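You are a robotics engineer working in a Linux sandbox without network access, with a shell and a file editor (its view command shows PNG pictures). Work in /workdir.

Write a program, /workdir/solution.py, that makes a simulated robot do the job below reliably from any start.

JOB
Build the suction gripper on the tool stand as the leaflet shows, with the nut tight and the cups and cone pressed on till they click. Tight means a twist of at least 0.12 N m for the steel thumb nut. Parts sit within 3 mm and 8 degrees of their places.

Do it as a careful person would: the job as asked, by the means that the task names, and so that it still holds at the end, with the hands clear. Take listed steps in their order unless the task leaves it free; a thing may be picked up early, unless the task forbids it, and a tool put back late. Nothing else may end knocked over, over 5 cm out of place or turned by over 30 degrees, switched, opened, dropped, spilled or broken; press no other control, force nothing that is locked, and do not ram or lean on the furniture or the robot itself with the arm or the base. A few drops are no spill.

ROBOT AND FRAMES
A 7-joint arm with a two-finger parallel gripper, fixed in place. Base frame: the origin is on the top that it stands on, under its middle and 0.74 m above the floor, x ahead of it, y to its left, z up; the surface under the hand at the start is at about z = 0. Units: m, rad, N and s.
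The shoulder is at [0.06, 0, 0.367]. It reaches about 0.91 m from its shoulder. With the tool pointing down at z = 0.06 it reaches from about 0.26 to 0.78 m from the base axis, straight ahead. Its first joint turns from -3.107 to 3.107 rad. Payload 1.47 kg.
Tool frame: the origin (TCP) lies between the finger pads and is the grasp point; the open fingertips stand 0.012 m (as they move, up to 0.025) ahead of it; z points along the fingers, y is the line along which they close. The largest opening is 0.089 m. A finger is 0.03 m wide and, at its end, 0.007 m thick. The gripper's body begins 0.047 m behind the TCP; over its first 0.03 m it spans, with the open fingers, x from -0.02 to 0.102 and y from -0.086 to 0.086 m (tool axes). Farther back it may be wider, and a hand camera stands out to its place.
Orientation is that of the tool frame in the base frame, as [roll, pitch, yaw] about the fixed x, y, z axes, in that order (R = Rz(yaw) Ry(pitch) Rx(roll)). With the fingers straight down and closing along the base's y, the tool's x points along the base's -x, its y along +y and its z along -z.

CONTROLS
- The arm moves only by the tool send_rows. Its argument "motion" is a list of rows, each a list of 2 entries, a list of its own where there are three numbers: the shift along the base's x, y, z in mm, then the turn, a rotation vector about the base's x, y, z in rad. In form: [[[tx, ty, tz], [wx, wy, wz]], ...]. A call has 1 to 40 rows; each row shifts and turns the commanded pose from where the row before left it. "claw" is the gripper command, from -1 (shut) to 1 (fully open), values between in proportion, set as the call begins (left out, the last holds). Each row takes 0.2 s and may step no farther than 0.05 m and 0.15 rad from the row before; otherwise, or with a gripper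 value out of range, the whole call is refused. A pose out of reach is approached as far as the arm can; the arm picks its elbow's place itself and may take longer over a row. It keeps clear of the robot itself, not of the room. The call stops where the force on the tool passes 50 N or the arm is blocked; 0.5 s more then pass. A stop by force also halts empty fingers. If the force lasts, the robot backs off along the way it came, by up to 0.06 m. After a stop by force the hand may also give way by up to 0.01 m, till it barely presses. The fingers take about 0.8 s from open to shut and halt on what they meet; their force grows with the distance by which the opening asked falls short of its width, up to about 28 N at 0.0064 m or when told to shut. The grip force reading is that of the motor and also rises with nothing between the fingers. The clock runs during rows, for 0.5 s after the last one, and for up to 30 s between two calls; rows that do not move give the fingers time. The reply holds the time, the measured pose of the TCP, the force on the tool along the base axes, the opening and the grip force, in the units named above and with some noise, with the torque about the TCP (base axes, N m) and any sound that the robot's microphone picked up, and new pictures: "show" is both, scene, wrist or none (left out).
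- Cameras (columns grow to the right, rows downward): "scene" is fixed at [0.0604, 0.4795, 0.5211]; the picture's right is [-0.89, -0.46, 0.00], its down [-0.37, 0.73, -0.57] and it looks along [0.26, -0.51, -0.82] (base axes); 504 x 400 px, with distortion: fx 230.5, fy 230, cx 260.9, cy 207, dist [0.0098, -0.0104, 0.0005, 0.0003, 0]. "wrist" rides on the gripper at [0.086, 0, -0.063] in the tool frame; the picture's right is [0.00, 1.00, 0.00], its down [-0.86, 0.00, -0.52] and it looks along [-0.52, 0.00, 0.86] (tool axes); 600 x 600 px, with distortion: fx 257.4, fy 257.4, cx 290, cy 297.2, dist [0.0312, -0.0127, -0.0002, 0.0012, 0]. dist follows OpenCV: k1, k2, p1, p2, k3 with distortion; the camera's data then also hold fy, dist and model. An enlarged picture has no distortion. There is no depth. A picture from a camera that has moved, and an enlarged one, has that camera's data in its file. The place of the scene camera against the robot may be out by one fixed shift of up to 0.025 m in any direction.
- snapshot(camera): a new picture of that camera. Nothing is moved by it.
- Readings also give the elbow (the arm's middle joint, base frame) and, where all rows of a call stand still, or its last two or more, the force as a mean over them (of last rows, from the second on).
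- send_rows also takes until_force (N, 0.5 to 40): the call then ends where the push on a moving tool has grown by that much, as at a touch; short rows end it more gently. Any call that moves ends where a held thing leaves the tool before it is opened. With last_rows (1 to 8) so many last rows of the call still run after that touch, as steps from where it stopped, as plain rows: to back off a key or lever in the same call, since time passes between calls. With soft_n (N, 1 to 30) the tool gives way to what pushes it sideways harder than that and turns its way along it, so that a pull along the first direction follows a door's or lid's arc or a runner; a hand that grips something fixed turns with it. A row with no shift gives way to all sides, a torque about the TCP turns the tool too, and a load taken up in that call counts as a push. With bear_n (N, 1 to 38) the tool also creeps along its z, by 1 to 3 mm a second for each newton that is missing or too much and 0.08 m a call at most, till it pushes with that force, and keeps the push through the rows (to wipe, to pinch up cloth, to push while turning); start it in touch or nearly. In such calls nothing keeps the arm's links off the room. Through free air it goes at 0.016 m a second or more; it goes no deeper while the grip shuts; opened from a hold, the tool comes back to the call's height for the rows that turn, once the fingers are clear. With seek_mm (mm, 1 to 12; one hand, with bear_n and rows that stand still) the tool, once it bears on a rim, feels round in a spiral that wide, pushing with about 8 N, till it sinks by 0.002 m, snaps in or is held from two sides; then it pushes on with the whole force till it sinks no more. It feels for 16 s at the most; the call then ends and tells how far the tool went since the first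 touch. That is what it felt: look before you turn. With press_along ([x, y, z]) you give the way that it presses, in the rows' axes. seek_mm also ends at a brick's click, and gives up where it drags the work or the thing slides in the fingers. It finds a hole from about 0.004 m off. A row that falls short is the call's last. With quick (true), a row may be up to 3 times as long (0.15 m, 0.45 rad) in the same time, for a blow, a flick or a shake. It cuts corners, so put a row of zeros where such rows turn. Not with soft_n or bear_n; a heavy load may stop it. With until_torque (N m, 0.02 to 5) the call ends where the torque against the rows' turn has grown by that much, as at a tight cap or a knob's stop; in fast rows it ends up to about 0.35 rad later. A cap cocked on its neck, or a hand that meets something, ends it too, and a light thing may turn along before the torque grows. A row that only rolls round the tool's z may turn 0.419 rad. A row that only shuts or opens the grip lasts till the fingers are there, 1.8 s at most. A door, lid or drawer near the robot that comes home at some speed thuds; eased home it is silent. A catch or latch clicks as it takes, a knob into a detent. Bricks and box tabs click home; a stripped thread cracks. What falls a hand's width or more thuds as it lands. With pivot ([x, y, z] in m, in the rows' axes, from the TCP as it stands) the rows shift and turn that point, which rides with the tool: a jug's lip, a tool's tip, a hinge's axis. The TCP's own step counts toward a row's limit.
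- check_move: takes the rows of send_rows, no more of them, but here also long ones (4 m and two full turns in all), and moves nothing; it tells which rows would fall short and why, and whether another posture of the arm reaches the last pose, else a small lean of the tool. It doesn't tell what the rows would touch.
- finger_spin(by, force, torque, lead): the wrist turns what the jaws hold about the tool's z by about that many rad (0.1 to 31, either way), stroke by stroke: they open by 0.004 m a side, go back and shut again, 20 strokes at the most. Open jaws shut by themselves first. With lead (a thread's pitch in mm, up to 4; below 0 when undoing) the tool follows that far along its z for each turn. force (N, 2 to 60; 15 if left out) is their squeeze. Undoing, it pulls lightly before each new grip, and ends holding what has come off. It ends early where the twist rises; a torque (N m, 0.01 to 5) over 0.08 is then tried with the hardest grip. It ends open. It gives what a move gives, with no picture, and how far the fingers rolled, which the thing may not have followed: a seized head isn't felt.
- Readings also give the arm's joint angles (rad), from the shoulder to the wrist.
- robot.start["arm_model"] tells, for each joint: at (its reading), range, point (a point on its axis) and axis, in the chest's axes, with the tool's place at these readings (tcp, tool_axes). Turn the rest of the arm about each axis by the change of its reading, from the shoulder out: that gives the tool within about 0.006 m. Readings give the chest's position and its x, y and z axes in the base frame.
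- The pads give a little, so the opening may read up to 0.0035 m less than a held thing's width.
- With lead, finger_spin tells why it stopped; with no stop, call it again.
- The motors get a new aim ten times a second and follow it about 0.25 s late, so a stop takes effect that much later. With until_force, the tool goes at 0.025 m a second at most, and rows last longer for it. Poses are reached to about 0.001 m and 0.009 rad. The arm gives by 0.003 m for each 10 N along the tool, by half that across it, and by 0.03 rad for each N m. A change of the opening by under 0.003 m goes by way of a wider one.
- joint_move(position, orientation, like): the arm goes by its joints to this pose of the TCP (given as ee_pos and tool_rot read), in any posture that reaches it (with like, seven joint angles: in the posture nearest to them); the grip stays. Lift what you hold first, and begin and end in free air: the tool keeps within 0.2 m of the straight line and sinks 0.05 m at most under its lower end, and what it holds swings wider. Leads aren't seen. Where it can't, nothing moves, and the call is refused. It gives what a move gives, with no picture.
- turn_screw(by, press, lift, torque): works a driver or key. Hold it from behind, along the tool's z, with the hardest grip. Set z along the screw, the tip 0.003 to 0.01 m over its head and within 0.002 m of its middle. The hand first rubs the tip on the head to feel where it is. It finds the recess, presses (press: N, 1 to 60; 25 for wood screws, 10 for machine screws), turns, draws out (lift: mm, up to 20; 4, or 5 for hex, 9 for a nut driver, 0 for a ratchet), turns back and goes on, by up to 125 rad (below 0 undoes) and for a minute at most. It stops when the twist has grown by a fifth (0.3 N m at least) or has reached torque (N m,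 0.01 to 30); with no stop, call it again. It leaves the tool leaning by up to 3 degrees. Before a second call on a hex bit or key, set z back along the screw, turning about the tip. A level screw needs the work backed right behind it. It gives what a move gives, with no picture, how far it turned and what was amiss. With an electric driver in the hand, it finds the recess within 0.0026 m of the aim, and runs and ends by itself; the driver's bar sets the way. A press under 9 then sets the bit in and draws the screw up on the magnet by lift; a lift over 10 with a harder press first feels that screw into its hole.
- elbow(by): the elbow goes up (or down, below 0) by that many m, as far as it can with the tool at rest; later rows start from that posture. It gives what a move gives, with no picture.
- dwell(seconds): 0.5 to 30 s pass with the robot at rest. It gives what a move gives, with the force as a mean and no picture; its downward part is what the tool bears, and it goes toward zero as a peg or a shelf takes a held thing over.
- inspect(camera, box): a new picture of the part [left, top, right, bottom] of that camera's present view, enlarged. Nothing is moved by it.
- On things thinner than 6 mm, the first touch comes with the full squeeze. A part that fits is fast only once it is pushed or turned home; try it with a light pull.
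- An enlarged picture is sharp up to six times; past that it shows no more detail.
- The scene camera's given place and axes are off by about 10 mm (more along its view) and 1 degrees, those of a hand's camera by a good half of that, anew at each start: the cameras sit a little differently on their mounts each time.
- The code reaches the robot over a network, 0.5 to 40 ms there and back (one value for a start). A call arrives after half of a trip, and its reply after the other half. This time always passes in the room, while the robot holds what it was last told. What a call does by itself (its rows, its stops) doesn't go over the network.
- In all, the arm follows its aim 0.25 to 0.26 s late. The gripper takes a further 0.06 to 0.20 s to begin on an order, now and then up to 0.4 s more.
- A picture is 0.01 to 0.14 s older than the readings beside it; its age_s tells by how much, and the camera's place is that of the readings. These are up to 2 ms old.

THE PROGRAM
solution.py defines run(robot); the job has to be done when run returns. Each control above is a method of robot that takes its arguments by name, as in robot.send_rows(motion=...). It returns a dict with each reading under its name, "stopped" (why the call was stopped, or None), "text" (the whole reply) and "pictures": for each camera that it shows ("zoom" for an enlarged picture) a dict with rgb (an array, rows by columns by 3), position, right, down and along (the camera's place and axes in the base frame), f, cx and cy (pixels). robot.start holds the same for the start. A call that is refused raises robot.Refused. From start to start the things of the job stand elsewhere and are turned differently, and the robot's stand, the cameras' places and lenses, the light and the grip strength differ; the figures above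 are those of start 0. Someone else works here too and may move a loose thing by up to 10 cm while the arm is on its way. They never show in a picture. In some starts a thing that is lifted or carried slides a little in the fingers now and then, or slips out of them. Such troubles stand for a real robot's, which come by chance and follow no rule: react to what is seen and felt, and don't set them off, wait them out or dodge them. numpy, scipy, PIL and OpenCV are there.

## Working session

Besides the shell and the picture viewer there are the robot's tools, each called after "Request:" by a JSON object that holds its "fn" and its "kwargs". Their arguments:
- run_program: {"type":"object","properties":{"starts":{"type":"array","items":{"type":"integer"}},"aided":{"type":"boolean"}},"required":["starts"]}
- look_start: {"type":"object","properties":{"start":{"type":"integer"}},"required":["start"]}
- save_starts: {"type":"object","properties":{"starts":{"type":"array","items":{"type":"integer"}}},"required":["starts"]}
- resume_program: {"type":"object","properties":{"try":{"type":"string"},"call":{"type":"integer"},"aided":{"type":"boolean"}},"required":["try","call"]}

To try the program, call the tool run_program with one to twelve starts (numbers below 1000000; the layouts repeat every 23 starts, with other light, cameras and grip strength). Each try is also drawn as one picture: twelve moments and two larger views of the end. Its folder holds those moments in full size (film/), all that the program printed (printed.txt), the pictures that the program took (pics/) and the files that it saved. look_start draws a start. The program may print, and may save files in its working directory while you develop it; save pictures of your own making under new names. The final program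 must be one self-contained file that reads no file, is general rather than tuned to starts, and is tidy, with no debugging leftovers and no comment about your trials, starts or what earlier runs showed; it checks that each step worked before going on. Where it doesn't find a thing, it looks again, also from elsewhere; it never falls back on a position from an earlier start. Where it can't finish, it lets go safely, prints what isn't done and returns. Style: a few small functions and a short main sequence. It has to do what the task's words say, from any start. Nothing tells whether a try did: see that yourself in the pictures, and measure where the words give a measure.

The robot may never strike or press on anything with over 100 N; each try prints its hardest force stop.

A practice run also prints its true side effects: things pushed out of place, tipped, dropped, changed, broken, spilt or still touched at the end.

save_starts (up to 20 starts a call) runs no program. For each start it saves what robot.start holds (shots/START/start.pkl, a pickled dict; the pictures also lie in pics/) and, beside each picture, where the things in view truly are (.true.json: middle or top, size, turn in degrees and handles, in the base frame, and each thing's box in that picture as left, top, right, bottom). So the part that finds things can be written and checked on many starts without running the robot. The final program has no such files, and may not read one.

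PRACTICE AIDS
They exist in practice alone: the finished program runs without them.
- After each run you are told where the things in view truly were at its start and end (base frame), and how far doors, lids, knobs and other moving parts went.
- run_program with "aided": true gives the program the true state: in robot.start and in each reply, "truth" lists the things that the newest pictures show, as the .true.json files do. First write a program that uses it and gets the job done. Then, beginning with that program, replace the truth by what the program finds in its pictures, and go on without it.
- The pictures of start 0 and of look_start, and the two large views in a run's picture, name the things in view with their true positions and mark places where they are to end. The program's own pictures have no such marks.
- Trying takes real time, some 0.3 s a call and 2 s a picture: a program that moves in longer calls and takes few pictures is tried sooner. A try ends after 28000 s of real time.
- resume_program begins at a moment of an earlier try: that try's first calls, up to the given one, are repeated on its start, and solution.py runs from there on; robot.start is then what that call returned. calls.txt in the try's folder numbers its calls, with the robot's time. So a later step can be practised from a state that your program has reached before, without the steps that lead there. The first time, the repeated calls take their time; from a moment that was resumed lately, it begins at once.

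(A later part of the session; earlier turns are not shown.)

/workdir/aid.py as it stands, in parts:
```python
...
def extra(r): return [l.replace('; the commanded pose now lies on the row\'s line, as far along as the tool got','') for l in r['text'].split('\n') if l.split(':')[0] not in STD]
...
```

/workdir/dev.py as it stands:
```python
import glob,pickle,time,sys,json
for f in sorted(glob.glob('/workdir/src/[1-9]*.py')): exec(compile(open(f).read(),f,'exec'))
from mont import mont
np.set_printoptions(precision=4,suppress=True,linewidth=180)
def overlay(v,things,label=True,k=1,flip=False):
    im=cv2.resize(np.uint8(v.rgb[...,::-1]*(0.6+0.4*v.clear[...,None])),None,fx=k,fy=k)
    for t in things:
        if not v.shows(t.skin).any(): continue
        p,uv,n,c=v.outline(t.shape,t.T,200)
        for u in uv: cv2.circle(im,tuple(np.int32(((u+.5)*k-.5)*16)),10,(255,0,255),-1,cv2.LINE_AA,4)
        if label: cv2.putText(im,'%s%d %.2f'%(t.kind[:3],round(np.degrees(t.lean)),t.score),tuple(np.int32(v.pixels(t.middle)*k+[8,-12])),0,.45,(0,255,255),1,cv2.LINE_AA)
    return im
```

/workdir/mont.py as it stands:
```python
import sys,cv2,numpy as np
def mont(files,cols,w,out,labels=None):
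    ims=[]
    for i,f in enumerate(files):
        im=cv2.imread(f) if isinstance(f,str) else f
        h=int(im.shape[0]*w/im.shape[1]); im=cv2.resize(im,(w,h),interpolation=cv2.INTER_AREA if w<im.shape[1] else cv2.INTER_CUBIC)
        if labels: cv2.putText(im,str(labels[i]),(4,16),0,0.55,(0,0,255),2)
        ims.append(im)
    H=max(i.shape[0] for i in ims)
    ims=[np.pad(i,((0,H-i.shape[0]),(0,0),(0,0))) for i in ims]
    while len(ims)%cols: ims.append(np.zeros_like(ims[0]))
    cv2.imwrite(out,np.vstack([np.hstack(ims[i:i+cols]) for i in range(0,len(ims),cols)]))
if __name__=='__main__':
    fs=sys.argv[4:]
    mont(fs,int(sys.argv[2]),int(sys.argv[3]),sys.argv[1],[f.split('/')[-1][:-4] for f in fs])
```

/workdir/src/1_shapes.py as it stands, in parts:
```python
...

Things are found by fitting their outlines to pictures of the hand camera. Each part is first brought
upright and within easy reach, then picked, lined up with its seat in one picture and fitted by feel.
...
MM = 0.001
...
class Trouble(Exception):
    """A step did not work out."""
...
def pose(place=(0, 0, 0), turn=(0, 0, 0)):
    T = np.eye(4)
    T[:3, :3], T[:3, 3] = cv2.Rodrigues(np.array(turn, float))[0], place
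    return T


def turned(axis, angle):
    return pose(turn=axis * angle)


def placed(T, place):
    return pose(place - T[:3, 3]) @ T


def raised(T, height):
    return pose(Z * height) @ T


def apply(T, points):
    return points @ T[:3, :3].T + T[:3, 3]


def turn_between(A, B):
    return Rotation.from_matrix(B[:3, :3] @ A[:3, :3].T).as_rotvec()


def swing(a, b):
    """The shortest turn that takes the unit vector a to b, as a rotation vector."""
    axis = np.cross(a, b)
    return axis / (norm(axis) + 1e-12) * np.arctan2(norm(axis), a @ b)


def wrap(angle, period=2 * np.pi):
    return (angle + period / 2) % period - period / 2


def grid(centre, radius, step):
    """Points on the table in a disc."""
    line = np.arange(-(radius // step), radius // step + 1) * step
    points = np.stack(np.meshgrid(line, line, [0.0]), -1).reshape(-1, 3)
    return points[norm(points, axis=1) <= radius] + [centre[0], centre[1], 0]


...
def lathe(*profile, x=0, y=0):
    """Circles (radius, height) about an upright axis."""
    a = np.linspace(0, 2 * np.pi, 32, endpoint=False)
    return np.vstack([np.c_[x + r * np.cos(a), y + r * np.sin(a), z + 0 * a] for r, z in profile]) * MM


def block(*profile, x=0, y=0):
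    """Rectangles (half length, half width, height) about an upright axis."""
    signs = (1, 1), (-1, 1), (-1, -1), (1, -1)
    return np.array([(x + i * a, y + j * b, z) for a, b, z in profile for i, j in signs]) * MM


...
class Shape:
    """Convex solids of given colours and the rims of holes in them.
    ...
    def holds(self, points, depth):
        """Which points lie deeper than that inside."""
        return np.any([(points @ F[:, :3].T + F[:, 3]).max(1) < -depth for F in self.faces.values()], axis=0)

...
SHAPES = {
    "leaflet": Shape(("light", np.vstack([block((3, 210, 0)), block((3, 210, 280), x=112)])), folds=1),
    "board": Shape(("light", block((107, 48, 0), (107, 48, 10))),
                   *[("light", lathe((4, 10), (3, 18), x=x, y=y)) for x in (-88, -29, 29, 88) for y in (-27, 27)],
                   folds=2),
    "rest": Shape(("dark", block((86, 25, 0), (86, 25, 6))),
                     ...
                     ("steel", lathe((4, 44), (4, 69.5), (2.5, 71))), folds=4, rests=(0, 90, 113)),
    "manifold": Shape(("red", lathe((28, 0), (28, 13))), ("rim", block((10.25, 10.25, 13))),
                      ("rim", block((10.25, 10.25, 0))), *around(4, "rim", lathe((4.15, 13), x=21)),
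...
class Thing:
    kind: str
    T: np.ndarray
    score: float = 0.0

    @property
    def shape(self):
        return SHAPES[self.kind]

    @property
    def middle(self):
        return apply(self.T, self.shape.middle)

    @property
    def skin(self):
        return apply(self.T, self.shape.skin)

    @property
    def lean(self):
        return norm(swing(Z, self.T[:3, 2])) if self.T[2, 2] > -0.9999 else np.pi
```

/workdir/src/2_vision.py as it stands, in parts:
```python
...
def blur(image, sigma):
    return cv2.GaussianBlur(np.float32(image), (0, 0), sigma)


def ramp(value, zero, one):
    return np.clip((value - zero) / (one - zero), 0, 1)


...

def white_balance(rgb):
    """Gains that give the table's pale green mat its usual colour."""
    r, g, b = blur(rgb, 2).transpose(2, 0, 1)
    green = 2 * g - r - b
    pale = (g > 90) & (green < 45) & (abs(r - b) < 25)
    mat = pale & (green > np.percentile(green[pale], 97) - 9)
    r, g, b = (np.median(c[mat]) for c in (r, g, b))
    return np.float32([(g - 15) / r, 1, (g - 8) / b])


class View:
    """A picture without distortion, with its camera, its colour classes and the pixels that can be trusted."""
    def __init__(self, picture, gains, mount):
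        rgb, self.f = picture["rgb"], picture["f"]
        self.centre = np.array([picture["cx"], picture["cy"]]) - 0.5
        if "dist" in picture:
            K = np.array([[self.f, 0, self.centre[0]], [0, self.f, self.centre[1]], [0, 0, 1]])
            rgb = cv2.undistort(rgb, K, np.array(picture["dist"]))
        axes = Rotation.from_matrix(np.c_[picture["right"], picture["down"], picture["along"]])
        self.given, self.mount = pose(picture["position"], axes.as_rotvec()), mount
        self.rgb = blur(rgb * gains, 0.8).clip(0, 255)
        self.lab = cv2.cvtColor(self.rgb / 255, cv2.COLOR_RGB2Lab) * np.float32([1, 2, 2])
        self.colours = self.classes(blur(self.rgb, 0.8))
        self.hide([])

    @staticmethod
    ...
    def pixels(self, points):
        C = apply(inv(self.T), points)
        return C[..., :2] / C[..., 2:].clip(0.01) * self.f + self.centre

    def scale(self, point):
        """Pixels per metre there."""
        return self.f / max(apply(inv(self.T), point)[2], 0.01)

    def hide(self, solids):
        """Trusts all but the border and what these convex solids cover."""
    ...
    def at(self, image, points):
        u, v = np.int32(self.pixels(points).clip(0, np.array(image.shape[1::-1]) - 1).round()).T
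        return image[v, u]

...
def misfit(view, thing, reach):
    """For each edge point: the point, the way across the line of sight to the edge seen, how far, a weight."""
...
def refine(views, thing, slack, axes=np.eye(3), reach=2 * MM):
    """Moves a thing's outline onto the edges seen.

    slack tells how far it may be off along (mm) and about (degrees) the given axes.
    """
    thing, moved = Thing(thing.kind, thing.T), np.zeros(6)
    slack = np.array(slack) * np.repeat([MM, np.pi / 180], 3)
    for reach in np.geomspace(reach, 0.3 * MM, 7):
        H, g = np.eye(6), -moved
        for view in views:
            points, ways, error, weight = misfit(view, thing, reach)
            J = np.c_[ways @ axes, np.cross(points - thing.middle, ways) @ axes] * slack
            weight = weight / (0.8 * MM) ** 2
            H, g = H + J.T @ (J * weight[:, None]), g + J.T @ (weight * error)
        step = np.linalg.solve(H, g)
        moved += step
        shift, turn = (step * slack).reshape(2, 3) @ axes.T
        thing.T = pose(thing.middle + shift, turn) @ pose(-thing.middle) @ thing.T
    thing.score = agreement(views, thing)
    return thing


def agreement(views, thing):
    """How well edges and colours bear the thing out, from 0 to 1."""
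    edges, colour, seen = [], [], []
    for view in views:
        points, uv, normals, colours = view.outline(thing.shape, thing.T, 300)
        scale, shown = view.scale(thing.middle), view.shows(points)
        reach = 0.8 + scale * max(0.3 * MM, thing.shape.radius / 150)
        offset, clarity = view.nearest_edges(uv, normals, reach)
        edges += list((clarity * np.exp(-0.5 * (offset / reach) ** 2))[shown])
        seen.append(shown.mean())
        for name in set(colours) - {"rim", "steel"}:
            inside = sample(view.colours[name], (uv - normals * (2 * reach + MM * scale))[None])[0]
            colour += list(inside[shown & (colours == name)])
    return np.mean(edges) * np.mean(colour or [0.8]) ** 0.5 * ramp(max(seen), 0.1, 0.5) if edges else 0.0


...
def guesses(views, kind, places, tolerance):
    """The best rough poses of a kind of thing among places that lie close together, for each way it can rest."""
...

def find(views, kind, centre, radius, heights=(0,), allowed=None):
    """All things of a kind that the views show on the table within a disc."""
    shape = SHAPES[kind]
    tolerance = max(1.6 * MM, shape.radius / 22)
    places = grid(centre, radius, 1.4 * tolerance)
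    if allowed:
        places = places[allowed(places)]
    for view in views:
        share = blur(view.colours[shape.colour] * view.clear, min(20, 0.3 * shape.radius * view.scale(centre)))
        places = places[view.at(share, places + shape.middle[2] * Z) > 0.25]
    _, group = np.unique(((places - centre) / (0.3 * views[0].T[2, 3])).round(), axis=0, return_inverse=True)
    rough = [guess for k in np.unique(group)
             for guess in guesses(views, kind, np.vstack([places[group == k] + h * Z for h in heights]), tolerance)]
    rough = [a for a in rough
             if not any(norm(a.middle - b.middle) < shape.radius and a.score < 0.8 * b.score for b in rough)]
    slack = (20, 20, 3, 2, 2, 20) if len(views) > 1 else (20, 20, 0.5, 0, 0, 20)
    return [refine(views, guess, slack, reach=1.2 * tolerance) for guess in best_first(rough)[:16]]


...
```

View /workdir/view/a.png

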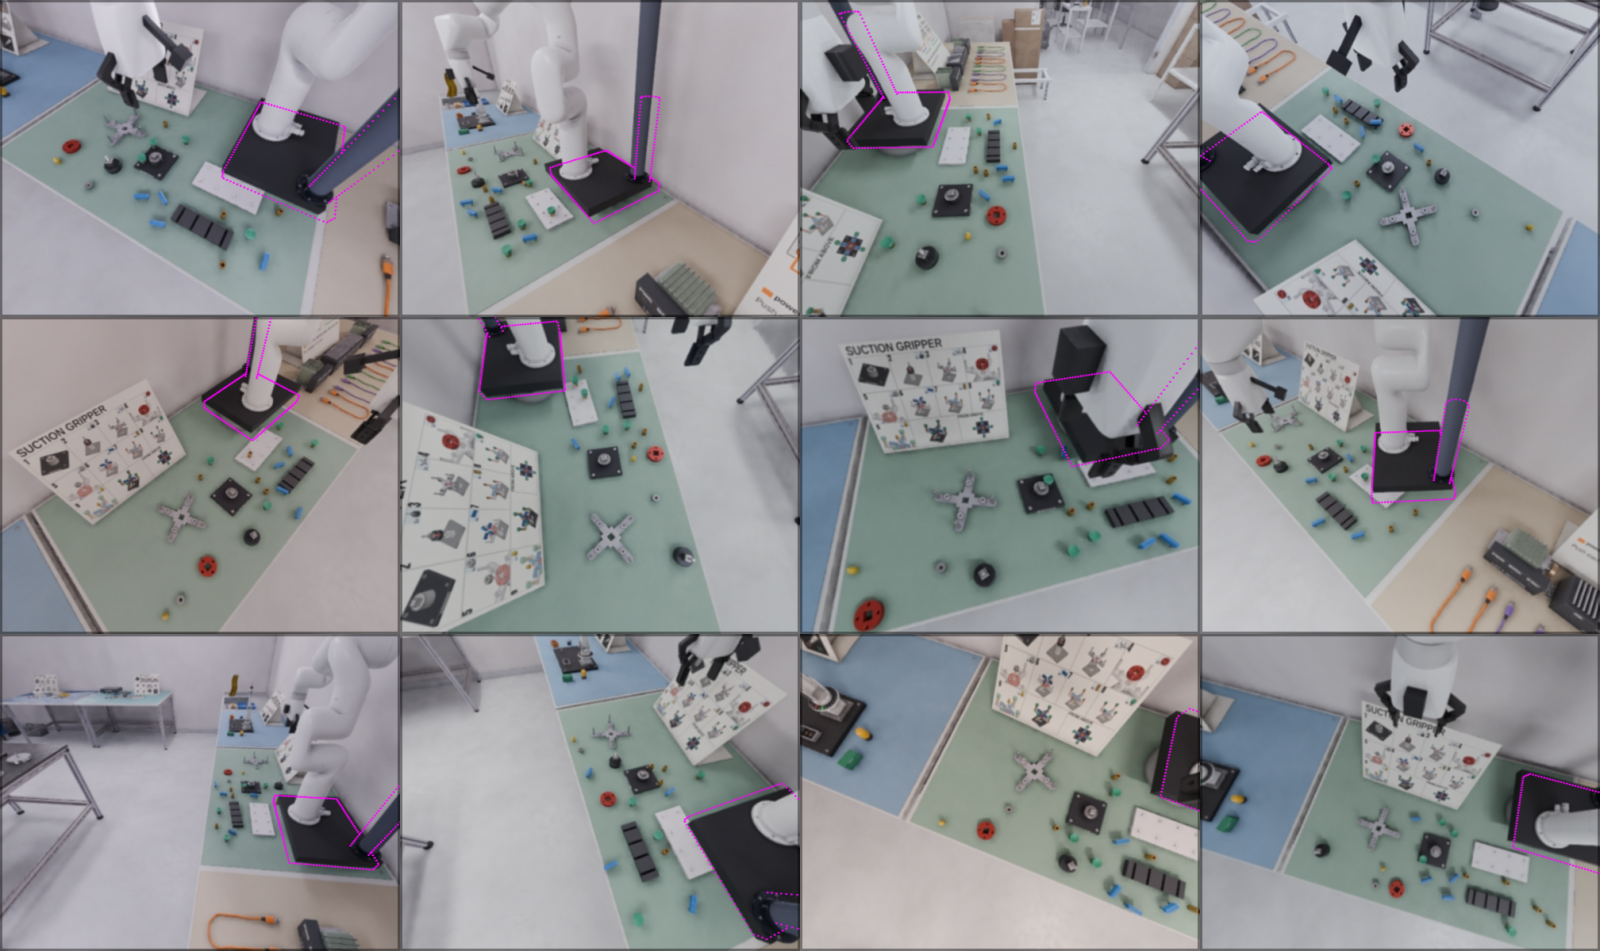

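```bash
cd /workdir && python3 - <<'E'
s=open('src/2_vision.py').read()
a=s.index('def find(views'); 
s=s[:a]+'''def find(views, kind, centre, radius, ground):
    """Likely things of a kind within a disc; ground() keeps the places worth trying and gives them their height."""
    shape = SHAPES[kind]
    tolerance = max(1.6 * MM, shape.radius / 22)
    places = ground(grid(centre, radius, 1.4 * tolerance))
    for view in views:
        size = int(shape.radius * view.scale(centre)) // 2 * 2 + 1
        share = cv2.blur(np.float32(view.colours[shape.colour] * view.clear), (size, size))
        places = places[view.at(share, places + min(shape.middle[2], 0.015) * Z) > 0.25]
    group = np.unique(((places - centre)[:, :2] / (0.3 * views[0].T[2, 3])).round() @ [1, 1000], return_inverse=True)[1]
    rough = [guess for k in set(group) for guess in guesses(views, kind, places[group == k], tolerance)]
    rough = [a for a in rough
             if not any(norm(a.middle - b.middle) < shape.radius and a.score < 0.75 * b.score for b in rough)]
    slack = (20, 20, 3, 2, 2, 20) if len(views) > 1 else (20, 20, 0.5, 0, 0, 20)
    return best_first(refine(views, guess, slack, reach=1.2 * tolerance) for guess in best_first(rough)[:14])


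def best_first(things):
    return sorted(things, key=lambda thing: -thing.score)


def overlap(a, b):
    """Whether two finds claim the same room."""
    distance = norm(a.middle - b.middle)
    if distance > a.shape.radius + b.shape.radius:
        return False
    return distance < 0.013 or any(p.shape.holds(apply(inv(p.T), q.skin), -MM).mean() > 0.2 for p, q in ((a, b), (b, a)))


def merit(thing):
    """Among rival finds, one that explains more edges or stands upright is the likelier."""
    return thing.score * thing.length ** 0.25 * (1.1 if thing.lean < 0.3 else 1)


def distinct(things):
    kept = []
    for thing in sorted(things, key=merit, reverse=True):
        if not any(overlap(thing, other) for other in kept):
            kept.append(thing)
    return kept


'''
s=s.replace('''    thing.score = agreement(views, thing)
''','''    thing.score, thing.length = agreement(views, thing)
''')
s=s.replace('''bear the thing out, from 0 to 1."""
    edges, colour, seen = [], [], []''','''bear the thing out, from 0 to 1, and about how long the edges in view are."""
    edges, colour, seen, length = [], [], [], 0.0''')
s=s.replace('''        seen.append(shown.mean())
''','''        seen.append(shown.mean())
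        length += shown.sum() * np.median(norm(np.diff(points, axis=0), axis=1))
''')
s=s.replace('''    return np.mean(edges) * np.mean(colour or [0.8]) ** 0.5 * ramp(max(seen), 0.1, 0.5) if edges else 0.0''','''    return np.mean(edges or [0]) * np.mean(colour or [0.8]) ** 0.5 * ramp(max(seen), 0.1, 0.6), length''')
s=s.replace('''        u, v = np.int32(self.pixels(points).clip(0, np.array(image.shape[1::-1]) - 1).round()).T
        return image[v, u]''','''        """The image's values at these points; 0 beyond its border."""
        u, v = np.int32((self.pixels(points) + 1).clip(0, np.array(image.shape[::-1]) + 1).round()).T
        return np.pad(image, 1)[v, u]''')
s=s.replace('''def agreement(''','''def calibrate(views, thing):
    """Finds how the camera truly sits on its mount, from views of one upright thing on the table."""
    for reach in np.geomspace(8 * MM, 0.3 * MM, 24):
        H, g = np.diag([0.3] * 3 + [0.003] * 3 + [0.3, 0.3, 0.003]), np.zeros(9)
        for view in views:
            points, ways, error, weight = misfit(view, thing, reach)
            own = ways @ view.T[:3, :3]
            J = np.c_[-own, np.cross(own, apply(inv(view.T), points)), ways[:, :2],
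                      np.cross(points - thing.middle, ways)[:, 2]]
            H, g = H + J.T @ (J * weight[:, None]), g + J.T @ (weight * error)
        step = np.linalg.solve(H, g)
        thing.T = pose([*step[6:8], 0]) @ thing.T @ turned(Z, step[8])
        for view in views:
            view.mount = view.mount @ pose(step[:3], step[3:6])
    return views[0].mount


def agreement(''')
open('src/2_vision.py','w').write(s)
s=open('src/1_shapes.py').read()
s=s.replace('''    score: float = 0.0
''','''    score: float = 0.0
    length: float = 0.0
''').replace("return norm(swing(Z, self.T[:3, 2])) if self.T[2, 2] > -0.9999 else np.pi","return np.arccos(np.clip(self.T[2, 2], -1, 1))")
s=s.replace('''    "board": Shape(''','''    "leaflet zone": Shape(("light", np.vstack([block((120, 225, 0), x=105), block((20, 225, 295), x=115)]))),
    "robot": Shape(("dark", block((145, 173, 63), (145, 173, 102), x=2, y=50)), ("grey", lathe((105, 0), (105, 63))),
                   ("light", lathe((65, 102), (65, 420), x=60)), ("dark", lathe((32, 102), (32, 700), x=-100, y=170))),
    "board": Shape(''')
s=s.replace('''    @property
    def lean''','''    @property
    def solids(self):
        return [apply(self.T, points) for colour, points in self.shape.pieces if colour != "rim"]

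    @property
    def lean''')
open('src/1_shapes.py','w').write(s)
E
cat > src/3_arm.py <<'E'
# ---------------------------------------------------------------- the arm

SHOULDER = np.array([0.06, 0, 0.367])
OPEN = 0.0886
STILL = [[0, 0, 0], [0, 0, 0]]


def bearing(point):
    return np.arctan2(point[1], point[0] - SHOULDER[0])


def span(points):
    return norm((points - SHOULDER)[..., :2], axis=-1)


def tool_pose(heading, reach, height, sideways=0.0, outwards=0.0, spin=0.0):
    """A pose in the arm's own terms. Without tilt and spin, the tool points down with its camera on the far side."""
    return (pose([*SHOULDER[:2], height], Z * heading) @ pose(X * reach, [sideways, -outwards, 0])
            @ turned(Z, spin) @ turned(X, np.pi))


def posture(T):
    """The arguments of tool_pose for T."""
    heading = bearing(T[:3, 3])
    local = turned(Z, -heading) @ T
    tilt = swing(-Z, local[:3, 2])
    x = (pose(turn=-tilt) @ local)[:3, 0]
    return np.array([heading, span(T[:3, 3]), T[2, 3], tilt[0], -tilt[1], np.arctan2(x[1], x[0])])


def forearm(T):
    """Points along the forearm for this pose of the tool, or None if it is out of reach."""
    flange = T[:3, 3] - 0.247 * T[:3, 2]
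    side = turned(Z, bearing(flange))[:3, 1]
    across = np.cross(side, T[:3, 2])
    wrist = flange + 0.076 * across / norm(across)
    distance = norm(wrist - SHOULDER)
    if not 0.17 < distance < 0.635:
        return None
    way, along = (wrist - SHOULDER) / distance, (distance ** 2 + 0.298 ** 2 - 0.351 ** 2) / (2 * distance)
    return np.linspace(wrist, SHOULDER + way * along + np.cross(way, side) * np.sqrt(0.298 ** 2 - along ** 2), 8)


def fingertip(width):
    """How far the fingertips stand ahead of the TCP."""
    return np.sqrt(0.055 ** 2 - ((width - 0.018) / 2) ** 2) - 0.0298


def hand_boxes(width):
    """The fingers, then the gripper's body and camera, as ranges along the tool's axes."""
    a, tip = width / 2 / MM, fingertip(width) / MM
    finger = [((-x, x), (a, a + y), (tip - far, tip - near))
              for x, y, near, far in ((15.5, 7, 0, 39), (8, 13, 8, 50), (13, 17, 39, 58), (9, 32, 50, 68), (12, 53, 62, 90))]
    body = [((-29, 29), (-54, 54), (-77, -45)), ((-57, 42), (-55, 55), (-150, -77)), ((-50, 50), (-50, 50), (-310, -150)),
            ((70, 114), (-19, 19), (-102, -57)), ((42, 90), (-15, 15), (-130, -82))]
    return np.array(finger + [(x, (-y[1], -y[0]), z) for x, y, z in finger] + body) * MM


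def hand_solids(T, width):
    return apply(T, hand_boxes(width)[:, [0, 1, 2], list(itertools.product((0, 1), repeat=3))])


def lowest(T, width):
    return hand_solids(T, width)[..., 2].min()


class Clutter:
    """Things to keep clear of."""

    def __init__(self, things):
        self.points = np.vstack([thing.skin for thing in things])
        self.tree = cKDTree(self.points)

    def distance(self, points, most=0.03):
        return self.tree.query(points, distance_upper_bound=most)[0].clip(0, most)

    def gap(self, T, width, held=None):
        """The room left around hand, forearm and held part; below 0 where the pose is impossible."""
        arm = forearm(T)
        if arm is None or arm[0, 2] < 0.075:
            return -1.0
        points, boxes = apply(inv(T), self.points), hand_boxes(width)
        points = points[(abs(points - [0.03, 0, -0.14]) < [0.115, 0.125, 0.195]).all(1)][:, None]
        gaps = [norm(np.maximum(boxes[..., 0] - points, points - boxes[..., 1]).clip(0), axis=2).min(initial=0.03),
                self.distance(arm, 0.1).min() - 0.065]
        return min(gaps + ([self.distance(apply(T, held.skin)).min()] if held else []))


class Arm:
    """The robot's calls, with the pose that it was last told (aim) and the part in its fingers (held)."""

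    def __init__(self, robot):
        self.robot, self.reply, self.held, self.clicks = robot, robot.start, None, 0
        self.aim = self.T

    @property
    def T(self):
        return pose(self.reply["ee_pos"], Rotation.from_euler("xyz", self.reply["tool_rot"]).as_rotvec())

    @property
    def width(self):
        return float(np.clip(self.reply["grip_width"], 0, OPEN))

    @property
    def force(self):
        return np.array(self.reply.get("mean force", self.reply["wrist_force"]))

    def call(self, control, **arguments):
        self.reply = getattr(self.robot, control)(**arguments)
        self.aim = self.T
        sounds = " ".join(line for line in self.reply["text"].splitlines() if line.startswith("heard"))
        self.clicks += "snap" in sounds or "click" in sounds
        if sounds or self.reply["stopped"]: note("   !", control, self.reply["clock"], self.reply["ee_pos"], self.force, sounds, self.reply["stopped"])  #D
        if self.held and self.width < 0.007:
            self.held = None
            raise Trouble("the part slipped out of the fingers")
        return self.reply["stopped"]

    def rows(self, path, step, turn):
        rows = []
        for A, B in zip([self.aim, *path], path):
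            shift, rotation = B[:3, 3] - A[:3, 3], turn_between(A, B)
            n = int(max(norm(shift) / step, norm(rotation) / turn)) + 1
            rows += [[(shift / MM / n).tolist(), (rotation / n).tolist()]] * n
        return rows

    def can_follow(self, path):
        try:
            sparse = path[::-(len(path) // 36 + 1)][::-1]
            text = self.robot.check_move(motion=self.rows(sparse, 1, 3))["text"]
        except self.robot.Refused:
            return False
        if "would fall short" in text: note("   unreachable", posture(path[-1]), text[:300].replace("\n", " | "))  #D
        return "would fall short" not in text

    def move(self, *path, step=0.045, rest=1, **options):
        rows = self.rows(path, step, 0.14) + [STILL] * rest
        for first in range(0, len(rows), 40):
            stop = self.call("send_rows", motion=rows[first:first + 40], **options)
            if stop:
                raise Trouble(f"the arm was stopped: {stop}")
        if norm((self.T - path[-1])[:3, 3]) > 0.015 or norm(turn_between(self.T, path[-1])) > 0.1:
            raise Trouble("the arm fell short of its aim")
        self.aim = path[-1]

    def settle(self, T, within=0.5 * MM):
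        """Goes to a nearby pose and corrects what the joints leave over."""
        self.move(T, step=0.01)
        for _ in range(5):
            shift, rotation = (T - self.T)[:3, 3], turn_between(self.T, T)
            if norm(shift * [1, 1, 0.6]) < within and norm(rotation) < 0.009:
                break
            self.aim = placed(pose(turn=-0.6 * rotation) @ T, T[:3, 3] - 0.7 * shift)
            self.move(T)

    def set_fingers(self, width):
        self.move(self.aim, rest=4, claw=float(np.clip(2 * width / OPEN - 1, -1, 1)))

    def let_go(self):
        self.held = None
        self.set_fingers(self.width + 0.009)

    def route(self, goal, width, clutter, floor):
        """A way round the shoulder to the goal that rises over whatever is in between, or None."""
        start, end = posture(self.aim), posture(goal)
        roll = self.reply["joint angles"][6]
        start[5] = wrap(start[5] + roll) - roll
        stations = np.linspace(start, end, int(max(abs(end - start) / [0.06, 0.035, 0.035, 0.1, 0.1, 0.12])) + 2)
        if self.held:
            stations[1:-1, 2] = min(start[2], end[2])
        for station in stations:
            while not self.is_free(tool_pose(*station), width, clutter, floor):
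                station[2] += 0.015
                if station[2] > 0.65:
                    return None
        heights = np.max([np.pad(stations[:, 2], 2, "edge")[k:k + len(stations)] for k in range(5)], axis=0)
        stations[:, 2] = np.minimum(np.maximum.accumulate(heights), np.maximum.accumulate(heights[::-1])[::-1])
        descent = [raised(goal, h) for h in np.arange(0, stations[-1, 2] - end[2] + MM, 0.03)]
        if min(clutter.gap(T, width, self.held) for T in descent) < 0.003:
            return None
        return [tool_pose(*station) for station in stations] + [goal]

    def is_free(self, T, width, clutter, floor):
        bottom = min(lowest(T, width), apply(T, self.held.skin)[:, 2].min() if self.held else 1)
        return bottom > floor and clutter.gap(T, width, self.held) > 0.02

    def unfold(self, heading):
        """Takes the arm high over the table, with its elbow up and room to roll the hand both ways."""
        self.move(raised(self.aim, max(0.0, 0.45 - self.aim[2, 3])))
        T = tool_pose(heading, 0.36, 0.6, outwards=0.25)
        self.call("joint_move", position=T[:3, 3].tolist(), like=[heading, 0, 0, 1.3, 0, 1.6, 0],
                  orientation=Rotation.from_matrix(T[:3, :3]).as_euler("xyz").tolist())


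E
cat > src/4_table.py <<'E'
# ---------------------------------------------------------------- what is where

FIXTURES = {"stand": (0.055, 0.055), "board": (0.107, 0.048), "rest": (0.086, 0.025)}  # half sizes of their tops
COUNTS = {"cross": 1, "adapter": 1, "manifold": 1, "bridge": 4, "cup": 4, "sleeve": 4, "cone": 1, "nut": 1}


class Table:
    """Looks with the hand camera and keeps the places of the mat, the fixtures and the loose parts."""

    def __init__(self, arm):
        self.arm, self.wanted = arm, dict(COUNTS)
        self.fixed, self.parts = {"robot": Thing("robot", np.eye(4))}, []
        picture = arm.reply["pictures"]["wrist"]
        self.gains, self.mount, self.mat = white_balance(picture["rgb"]), np.eye(4), None
        self.lens = View(picture, self.gains, self.mount)
        self.lens.given = inv(arm.T) @ self.lens.given

    def clutter(self, *ignored, extra=()):
        return Clutter([t for t in [*self.fixed.values(), *self.parts, *extra] if t not in ignored])

    def on_mat(self, places, margin):
        return (places[..., :2] @ self.mat[:, :2].T + self.mat[:, 2]).max(-1) < -margin

    def ground(self, places):
        """The places that are on the mat, raised to the top of a fixture where there is one."""
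        places = places[self.on_mat(places, -0.01)]
        for kind in FIXTURES.keys() & self.fixed.keys():
            places[(abs(apply(inv(self.fixed[kind].T), places)[:, :2]) < FIXTURES[kind]).all(1), 2] = 0.01
        return places

    def go(self, goal, width=None, then=()):
        """Travels to the goal if it, and the poses to follow, can be reached."""
        arm = self.arm
        floor = 0.085 if self.wanted["cross"] else 0.045
        path = arm.route(goal, arm.width if width is None else width, self.clutter(), floor)
        if path is None or not arm.can_follow([*path, *then]):
            return False
        arm.move(*path, **({} if width is None else {"claw": min(1.0, 2 * width / OPEN - 1)}))
        return True

    def picture(self, target, radius):
        """An enlarged view of the surroundings of a point."""
        point = apply(inv(self.arm.T), target)
        size = self.lens.clear.shape[0]
        half = int(np.clip(radius * self.lens.scale(point), size / 12, size / 2))
        u, v = (int(c) for c in self.lens.pixels(point).clip(half, size - half))
        reply = self.arm.robot.inspect(camera="wrist", box=[u - half, v - half, u + half, v + half])
        view = View(reply["pictures"]["zoom"], self.gains, self.mount)
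        view.hand = list(hand_solids(self.arm.T, self.arm.width)[:11])
        keep(view, reply, self)  #D
        return self.masked(view, "robot", "leaflet", "build")

    def masked(self, view, *kinds, extra=()):
        view.hide(view.hand + [s for kind in kinds if kind in self.fixed for s in self.fixed[kind].solids] + list(extra))
        return view

    def look(self, target, radius, distance, spin=0.0, slant=0.5, lean=0.0):
        """A view of the target from the wished-for side, or from the nearest that the arm can take."""
        changes = itertools.product((0, 0.05, 0.12), (0, 0.35, -0.35, 0.7, -0.7), (0, 0.25, -0.25, 0.5, -0.5, 0.75),
                                    (0, 0.5, -0.5))
        for farther, sideways, outwards, turn in sorted(changes, key=lambda c: np.abs(c) @ [8, 2, 1, 1]):
            T = tool_pose(bearing(target), 0, 0, sideways, lean + outwards, spin + turn)
            ray = np.array([-np.sin(slant), 0, np.cos(slant)]) * (distance + farther)
            T = placed(T, target - T[:3, :3] @ (self.lens.T[:3, 3] + ray))
            if self.in_sight(apply(T, self.lens.T[:3, 3]), target) and forearm(T) is not None and self.go(T, OPEN):
                return self.picture(target, radius)
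        raise Trouble("no place to look from")

    def in_sight(self, eye, target):
        line = np.linspace(eye, target, 40)
        screens = [self.fixed[kind] for kind in ("robot", "leaflet zone") if kind in self.fixed]
        return not any(t.shape.holds(apply(inv(t.T), line), -0.012).any() for t in screens)

    def overview(self):
        """Finds the mat and the leaflet from high above."""
        heading, cells, seen, views = bearing(self.arm.T[:3, 3]), grid(SHOULDER, 1.15, 0.01), 0, []
        for turn in (0, 0, -0.4, 0.4):
            self.arm.unfold(heading + turn)
            views.append(self.picture(self.arm.T[:3, 3] * [1, 1, 0], 2))
            seen = np.maximum(seen, views[-1].at(largest_patch(views[-1].colours["mat"] * views[-1].clear), cells))
            corners = cv2.boxPoints(cv2.minAreaRect(np.float32(cells[seen > 0, :2])))
            self.mat, heading = ConvexHull(corners).equations, bearing(corners.mean(0))
            found = find(views[-1:], "leaflet", np.r_[corners.mean(0), 0], 0.7, self.ground) if views[1:] else []
            note("overview", corners.round(2).tolist(), found[:3])  #D
            if found and found[0].score > 0.45:
                leaflet = refine(views, found[0], (20, 20, 0, 0, 0, 10), reach=0.01)
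                self.fixed.update({"leaflet": leaflet, "leaflet zone": Thing("leaflet zone", leaflet.T)})
                return
        raise Trouble("the leaflet was not found")

    def sweep(self, spin):
        """Views that cover the mat."""
        cells = self.ground(grid(SHOULDER, 0.95, 0.03))
        cells, views = cells[Clutter([self.fixed["robot"], self.fixed["leaflet zone"]]).distance(cells, 0.1) > 0.065], []
        cells = cells[(apply(inv(self.fixed["leaflet"].T), cells)[:, 0] < 0.1) | (span(cells) < 0.4)]
        while len(cells):
            near = cells[norm(cells - cells[bearing(cells.T).argmin()], axis=1) < 0.16]
            target = max(near, key=lambda cell: (norm(cells - cell, axis=1) < 0.16).sum())
            cells = cells[norm(cells - target, axis=1) > 0.16]
            try:
                views.append((target, self.look(target, 0.2, 0.46, spin, 0.25, -0.2 * (span(target) < 0.35))))
                cells = cells[views[-1][1].at(cv2.erode(views[-1][1].clear, np.ones((81, 81))), cells) < 0.5]
            except Trouble:
                note("no view of", target)  #D
                continue
        return views

    def search(self, views, kinds):
        return [thing for target, view in views for kind in kinds
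                for thing in find([view], kind, target, 0.3, self.ground) if thing.score > 0.42]

    def calibrate(self, stand):
        """Measures the stand's place and, with it, the camera's mount."""
        self.fixed["stand"] = stand
        views = [self.look(stand.middle, 0.09, distance, spin, slant) for distance, spin, slant in
                 ((0.4, -1.7, 0.1), (0.22, -1.7, 0.5), (0.2, 0, 0.5), (0.22, 1.7, 0.5), (0.4, 1.7, 0.1))]
        mount = calibrate(views, stand)
        note("calibrated", stand, mount[:3, 3] / MM, turn_between(np.eye(4), mount) / MM, [agreement([v], stand)[0].round(2) for v in views])  #D
        if min(agreement([view], stand)[0] for view in views) < 0.4:
            del self.fixed["stand"]
            raise Trouble("the tool stand was not found")
        self.mount = mount

    def survey(self, spin=0.0):
        """Finds everything on the mat anew."""
        views = self.sweep(spin)
        if "stand" not in self.fixed:
            stands = best_first(self.search(views, ["stand"]))
            if not stands:
                raise Trouble("the tool stand was not found")
            self.calibrate(Thing("stand", raised(stands[0].T, -stands[0].T[2, 3])))
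        for _, view in views:
            view.mount = self.mount
            self.masked(view, "robot", "leaflet", "build", extra=self.fixed["stand"].solids[1:3])
        for kind in ("board", "rest"):
            self.fixed.pop(kind, None)
            self.fixed.update({kind: thing for thing in distinct(self.search(views, [kind]))[:1]})
        self.parts = distinct(self.search(views, self.kinds()))
        note("survey", len(views), list(self.fixed.values())[3:], *["\n     " + repr(p) for p in sorted(self.parts, key=lambda p: (p.kind, -p.score))])  #D
        for part in best_first(self.parts)[::-1]:
            if part in self.parts and len(self.loose(part.kind)) > self.wanted[part.kind]:
                self.study(part.middle)

    def kinds(self):
        return [kind for kind, count in self.wanted.items() if count]

    def loose(self, kind):
        return [part for part in self.parts if part.kind == kind]

    def study(self, target, radius=0.045):
        """Looks closely from two sides and renews what is known of the parts within that distance."""
        def near(part):
            return norm((part.middle - target)[:2]) < radius
        size = radius + max([0.025] + [0.7 * part.shape.radius for part in self.parts if near(part)])
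        views = [self.look(target, size, max(0.22, 2.5 * size), spin) for spin in self.sides()]
        found = [thing for kind in self.kinds() for thing in find(views, kind, target, radius + 0.012, self.ground)]
        note("  study", target, best_first(found)[:7])  #D
        found = [self.levelled(views, thing) for thing in distinct(thing for thing in found if thing.score > 0.45)]
        others = [part for part in self.parts if not near(part)]
        found = [a for a in found if not any(overlap(a, b) and b.shape.radius > 1.5 * a.shape.radius for b in others)]
        self.parts = found + [a for a in others if not any(overlap(a, b) for b in found)]
        note("     ->", found)  #D
        return found

    def sides(self):
        return (0.9, -0.9) if posture(self.arm.aim)[5] > 0 else (-0.9, 0.9)

    def levelled(self, views, thing):
        """A part that seems nearly upright on the ground does stand on it."""
        foot = thing.T[:3, 3]
        level = 0.01 * round(foot[2] / 0.01)
        if thing.lean > 0.07 or abs(foot[2] - level) > 0.0025:
            return thing
        T = placed(pose(turn=swing(thing.T[:3, 2], Z)) @ thing.T, np.r_[thing.middle[:2], level])
        return refine(views, Thing(thing.kind, T), (5, 5, 0.3, 0, 0, 5), reach=MM)


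E
python3 - <<'E'
s=open('/workdir/src/2_vision.py').read()
s=s.replace('''def white_balance''','''def largest_patch(share):
    _, labels, stats, _ = cv2.connectedComponentsWithStats(cv2.morphologyEx(np.uint8(share > 0.7), cv2.MORPH_OPEN, None))
    return np.float32(labels == 1 + stats[1:, cv2.CC_STAT_AREA].argmax())


def white_balance''')
s=s.replace('''        self.hide([])
''','''        self.hand = []
        self.hide([])
''')
open('/workdir/src/2_vision.py','w').write(s)
E
cat > src/debug.py <<'E'


# ---- development hooks
import pickle, time, traceback
np.set_printoptions(precision=4, suppress=True, linewidth=200, legacy='1.25')
_LOG = open('log.txt', 'w'); _PICS = open('views.pkl', 'wb'); _S = dict(n=0, truth=[], t0=time.time(), all={})
def note(*a): print(*a, file=_LOG, flush=True)
def keep(view, reply, table):
    _S['n'] += 1; _S['truth'] = reply.get('truth', []); p = dict(reply['pictures']['zoom']); p['rgb'] = cv2.imencode('.png', p['rgb'])[1]
    a = table.arm
    pickle.dump(dict(n=_S['n'], pic=p, gains=table.gains, mount=table.mount, T=a.T, width=a.width, truth=_S['truth'], mat=table.mat, held=a.held and (a.held.kind, a.held.T),
                     fixed={k: t.T for k, t in table.fixed.items()}, parts=[(t.kind, t.T) for t in table.parts], wanted=dict(table.wanted)), _PICS); _PICS.flush()
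    note('   [pic %d t=%.0f real=%.0f q=%s]' % (_S['n'], a.reply['clock'], time.time() - _S['t0'], np.round(a.reply['joint angles'], 1).tolist()))
def truth(kind, p):
    c = [t for t in _S['truth'] if t['name'].endswith(kind)]
    if not c: return None
    t = min(c, key=lambda t: norm(t['centre'] - p)); return (t['centre'], t['yaw'], t['tilt'])
Thing.__repr__ = lambda t: '%s(%.1f %.1f %.1f y%.1f l%.1f s%.2f)' % (t.kind, *(t.middle * 1000), np.degrees(np.arctan2(t.T[1, 0], t.T[0, 0])), np.degrees(t.lean), t.score)
_run = run
def run(robot):
    try: _run(robot)
    except Exception: note(traceback.format_exc()); raise
    note('END real %.0f' % (time.time() - _S['t0']))
E
cat > mk.sh <<'E'
#!/bin/bash
# mk.sh [final | extra.py]
cd /workdir
if [ "$1" = final ]; then cat src/[1-9]*.py | grep -v '#D$' > solution.py; else cat src/[1-9]*.py $1 src/debug.py > solution.py; fi
python3 -m py_compile solution.py && wc -l solution.py
E
chmod +x mk.sh
cat > x1.py <<'E'
def run(robot):
    t=Table(Arm(robot)); t.overview(); t.survey()
    P=list(t.parts); 
    todo=[p for p in P if p.lean>.1 or p.T[2,3]>.003 or span(p.middle)<.22 or span(p.middle)>.72 or p.kind in('nut','manifold') or bearing(p.middle)>1.7]
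    for p in todo[:8]: 
        try:
            for f in t.study(p.middle): note('        true',f,truth(f.kind,f.middle))
        except Trouble as e: note('TROUBLE',e)
    note('COUNT',{k:len(t.loose(k)) for k in COUNTS if len(t.loose(k))!=COUNTS[k]})
E
./mk.sh x1.py; df -h /workdir | tail -1
```

```text
902 solution.py
/dev/vda        252G  1.8G   80G   3% /
```

Request:
{"fn": "run_program", "kwargs": {"starts": [1], "aided": true}}

```text
start 1: the program crashed; ended at 13 s after 12 calls; force stops 0; side effects: none; picture: runs/014_start1/film.png
truly, at the start (base frame, m): wrist adapter middle [0.382, -0.302, 0.036], turned 163.0 degrees; gripper cross middle [0.198, -0.534, 0.025], turned 47.0 degrees; vacuum manifold middle [0.421, -0.472, 0.007], turned 67.0 degrees; filter sleeve middle [0.117, -0.34, 0.013], turned -24.0 degrees; air bridge middle [0.327, -0.183, 0.014], turned 132.0 degrees; filter sleeve middle [0.366, -0.23, 0.013], turned 151.0 degrees; air bridge middle [0.437, -0.168, 0.014], turned 158.0 degrees; filter sleeve middle [0.358, -0.136, 0.013], turned 133.0 degrees; air bridge middle [0.301, 0.137, 0.014], turned 159.0 degrees; filter sleeve middle [0.22, -0.18, 0.008], turned -173.0 degrees; air bridge middle [0.427, -0.09, 0.014], turned 119.0 degrees; steel thumb nut middle [0.382, -0.581, 0.007], turned -56.0 degrees; centring cone middle [0.403, -0.689, 0.014], turned -105.0 degrees; suction cup middle [0.368, 0.147, 0.015], turned -119.0 degrees; suction cup middle [0.206, -0.156, 0.015], turned -87.0 degrees; suction cup middle [0.204, 0.078, 0.025], turned 40.0 degrees
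truly, at the end (base frame, m): wrist adapter middle [0.382, -0.302, 0.036], turned 163.0 degrees; gripper cross middle [0.198, -0.534, 0.025], turned 47.0 degrees; vacuum manifold middle [0.421, -0.472, 0.007], turned 67.0 degrees; filter sleeve middle [0.117, -0.34, 0.013], turned -24.0 degrees; air bridge middle [0.327, -0.183, 0.014], turned 132.0 degrees; filter sleeve middle [0.366, -0.23, 0.013], turned 151.0 degrees; air bridge middle [0.437, -0.168, 0.014], turned 158.0 degrees; filter sleeve middle [0.358, -0.136, 0.013], turned 133.0 degrees; air bridge middle [0.301, 0.137, 0.014], turned 159.0 degrees; filter sleeve middle [0.22, -0.18, 0.008], turned -173.0 degrees; air bridge middle [0.427, -0.09, 0.014], turned 119.0 degrees; steel thumb nut middle [0.382, -0.581, 0.007], turned -56.0 degrees; centring cone middle [0.403, -0.689, 0.014], turned -105.0 degrees; suction cup middle [0.368, 0.147, 0.015], turned -119.0 degrees; suction cup middle [0.206, -0.156, 0.015], turned -87.0 degrees; suction cup middle [0.204, 0.078, 0.025], turned 40.0 degrees
Traceback (most recent call last):
  File "solution.py", line 900, in run
    try: _run(robot)
         ~~~~^^^^^^^
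  File "solution.py", line 872, in run
    t=Table(Arm(robot)); t.overview(); t.survey()
                         ~~~~~~~~~~^^
  File "solution.py", line 782, in overview
    raise Trouble("the leaflet was not found")
<run_path>.Trouble: the leaflet was not found
```

```bash
cd /workdir; cut -c1-330 $(ls -d runs/* | tail -1)/log.txt; du -sh $(ls -d runs/* | tail -1)
```

```text
   [pic 1 t=4 real=3 q=[-1.0, -0.5, -0.0, 1.8, -0.0, 1.6, 0.0]]
overview [[-0.20999999344348907, -0.7799999713897705], [0.47999998927116394, -0.7799999713897705], [0.47999998927116394, 0.25], [-0.20999999344348907, 0.25]] []
   [pic 2 t=7 real=5 q=[-1.3, -0.5, -0.0, 1.8, -0.0, 1.6, 0.0]]
overview [[-0.20999999344348907, -0.7799999713897705], [0.47999998927116394, -0.7799999713897705], [0.47999998927116394, 0.25], [-0.20999999344348907, 0.25]] [leaflet(423.4 -397.8 140.5 y179.8 l0.0 s0.42), leaflet(423.7 -257.8 140.1 y-179.9 l0.0 s0.42), leaflet(-41.9 -475.8 139.1 y-179.8 l0.0 s0.41)]
   [pic 3 t=10 real=8 q=[-1.6, -0.5, -0.0, 1.8, -0.0, 1.6, 0.0]]
overview [[-0.20999999344348907, -0.7799999713897705], [0.47999998927116394, -0.7799999713897705], [0.47999998927116394, 0.25], [-0.20999999344348907, 0.25]] [leaflet(-178.6 251.8 140.0 y0.8 l0.0 s0.45), leaflet(-183.8 -119.8 139.6 y-1.1 l0.0 s0.44), leaflet(-167.0 375.1 140.1 y-0.2 l0.0 s0.39)]
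   [pic 4 t=13 real=11 q=[-0.9, -0.5, -0.0, 1.8, -0.0, 1.6, 0.0]]
overview [[-0.20999999344348907, -0.7799999713897705], [0.47999998927116394, -0.7799999713897705], [0.47999998927116394, 0.25], [-0.20999999344348907, 0.25]] [leaflet(-26.8 -473.7 140.0 y-14.5 l0.0 s0.40), leaflet(-185.8 -65.3 140.3 y0.5 l0.0 s0.38), leaflet(-132.4 -585.0 139.8 y0.2 l0.0 s0.38)]
Traceback (most recent call last):
  File "solution.py", line 900, in run
    try: _run(robot)
         ~~~~^^^^^^^
  File "solution.py", line 872, in run
    t=Table(Arm(robot)); t.overview(); t.survey()
                         ~~~~~~~~~~^^
  File "solution.py", line 782, in overview
    raise Trouble("the leaflet was not found")
<run_path>.Trouble: the leaflet was not found

6.8M	runs/014_start1
```

```bash
cd /workdir && cat >> dev.py <<'E'
def note(*a): print(*a)
def keep(*a): pass
def truth(*a): pass
np.set_printoptions(legacy='1.25')
Thing.__repr__ = lambda t: '%s(%.1f %.1f %.1f y%.1f l%.1f s%.2f)' % (t.kind, *(t.middle * 1000), np.degrees(np.arctan2(t.T[1, 0], t.T[0, 0])), np.degrees(t.lean), t.score)
def rundir(s): return sorted(glob.glob(f'/workdir/runs/*_start{s}'))[-1] if isinstance(s,int) else glob.glob(f'/workdir/runs/{s}*')[0]
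def records(s):
    f=open(rundir(s)+'/views.pkl','rb'); R={}
    while True:
        try: r=pickle.load(f); R[r['n']]=r
        except Exception: return R
def table_of(r):
    t=Table.__new__(Table); t.fixed={k:Thing(k,T) for k,T in r['fixed'].items() if k in SHAPES}; t.parts=[Thing(*p) for p in r['parts']]; t.mat=r['mat']; t.wanted=r['wanted']; t.mount=r['mount']; return t
def view_of(r,mount=None):
    p=dict(r['pic']); p['rgb']=cv2.imdecode(p['rgb'],1); v=View(p,r['gains'],r['mount'] if mount is None else mount); v.hand=list(hand_solids(r['T'],r['width'])[:11]); return table_of(r).masked(v,'robot','leaflet','build')
E
cat > t9.py <<'E'
from dev import *
R=records(1); ims=[]
for n in (2,3,4):
    v=view_of(R[n]); t=table_of(R[n]); F=find([v],'leaflet',np.array([.13,-.27,0]),.7,t.ground); print(F); ims.append(overlay(v,[f for f in F if abs(f.middle[1]+.47)<.1 and f.middle[0]<.1][:2]))
mont(ims,3,500,'view/a.png')
E
python3 t9.py
```

```text
[leaflet(423.2 -425.9 140.5 y179.7 l0.0 s0.43), leaflet(-52.5 -471.5 137.8 y-176.4 l0.0 s0.40), leaflet(-171.3 142.2 140.0 y3.4 l0.0 s0.38), leaflet(-183.9 208.4 140.0 y-1.7 l0.0 s0.38), leaflet(36.3 -728.9 139.8 y89.7 l0.0 s0.34), leaflet(-166.7 -298.3 140.3 y-1.5 l0.0 s0.30), leaflet(-82.1 -575.8 139.9 y-19.9 l0.0 s0.28), leaflet(-172.8 -462.8 139.6 y-1.3 l0.0 s0.27), leaflet(487.5 109.6 139.9 y161.8 l0.0 s0.27), leaflet(456.2 120.0 140.0 y170.9 l0.0 s0.22), leaflet(411.9 -269.7 140.1 y176.8 l0.0 s0.18), leaflet(99.3 233.7 140.1 y-99.9 l0.0 s0.15), leaflet(260.7 174.2 140.0 y166.5 l0.0 s0.12), leaflet(246.5 147.2 140.0 y162.3 l0.0 s0.09)]
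[leaflet(-184.0 -147.4 139.6 y-1.3 l0.0 s0.44), leaflet(-180.1 298.7 140.0 y-0.0 l0.0 s0.41), leaflet(-185.4 -498.7 140.0 y1.0 l0.0 s0.41), leaflet(-167.1 359.3 140.1 y-0.2 l0.0 s0.40), leaflet(-167.1 364.3 140.0 y-0.2 l0.0 s0.40), leaflet(-186.7 -351.6 139.9 y-0.5 l0.0 s0.39), leaflet(-169.6 -254.7 139.6 y4.0 l0.0 s0.36), leaflet(-66.1 -478.0 140.8 y176.8 l0.0 s0.32), leaflet(395.1 -767.2 140.0 y79.9 l0.0 s0.25), leaflet(465.5 -768.7 140.0 y79.1 l0.0 s0.23), leaflet(31.2 -718.0 139.9 y84.8 l0.0 s0.20), leaflet(488.1 -95.0 140.1 y-46.3 l0.0 s0.17)]
[leaflet(-41.1 -470.5 136.6 y-179.7 l0.0 s0.55), leaflet(-185.9 -64.9 140.4 y0.3 l0.0 s0.38), leaflet(423.2 372.4 140.2 y179.7 l0.0 s0.35), leaflet(-144.9 -583.5 139.9 y-8.1 l0.0 s0.33), leaflet(-179.7 -467.9 139.8 y16.1 l0.0 s0.24), leaflet(422.5 53.3 139.9 y179.5 l0.0 s0.23), leaflet(-56.6 -365.8 140.1 y15.2 l0.0 s0.23), leaflet(190.3 92.2 140.1 y-179.2 l0.0 s0.22), leaflet(-184.8 -339.0 139.8 y83.7 l0.0 s0.22), leaflet(430.6 54.6 139.9 y176.3 l0.0 s0.18), leaflet(432.9 221.0 139.9 y175.7 l0.0 s0.14), leaflet(135.5 341.8 140.1 y-152.0 l0.0 s0.14), leaflet(424.3 20.7 140.0 y172.4 l0.0 s0.13), leaflet(420.0 -164.9 140.1 y-155.7 l0.0 s0.09)]
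```

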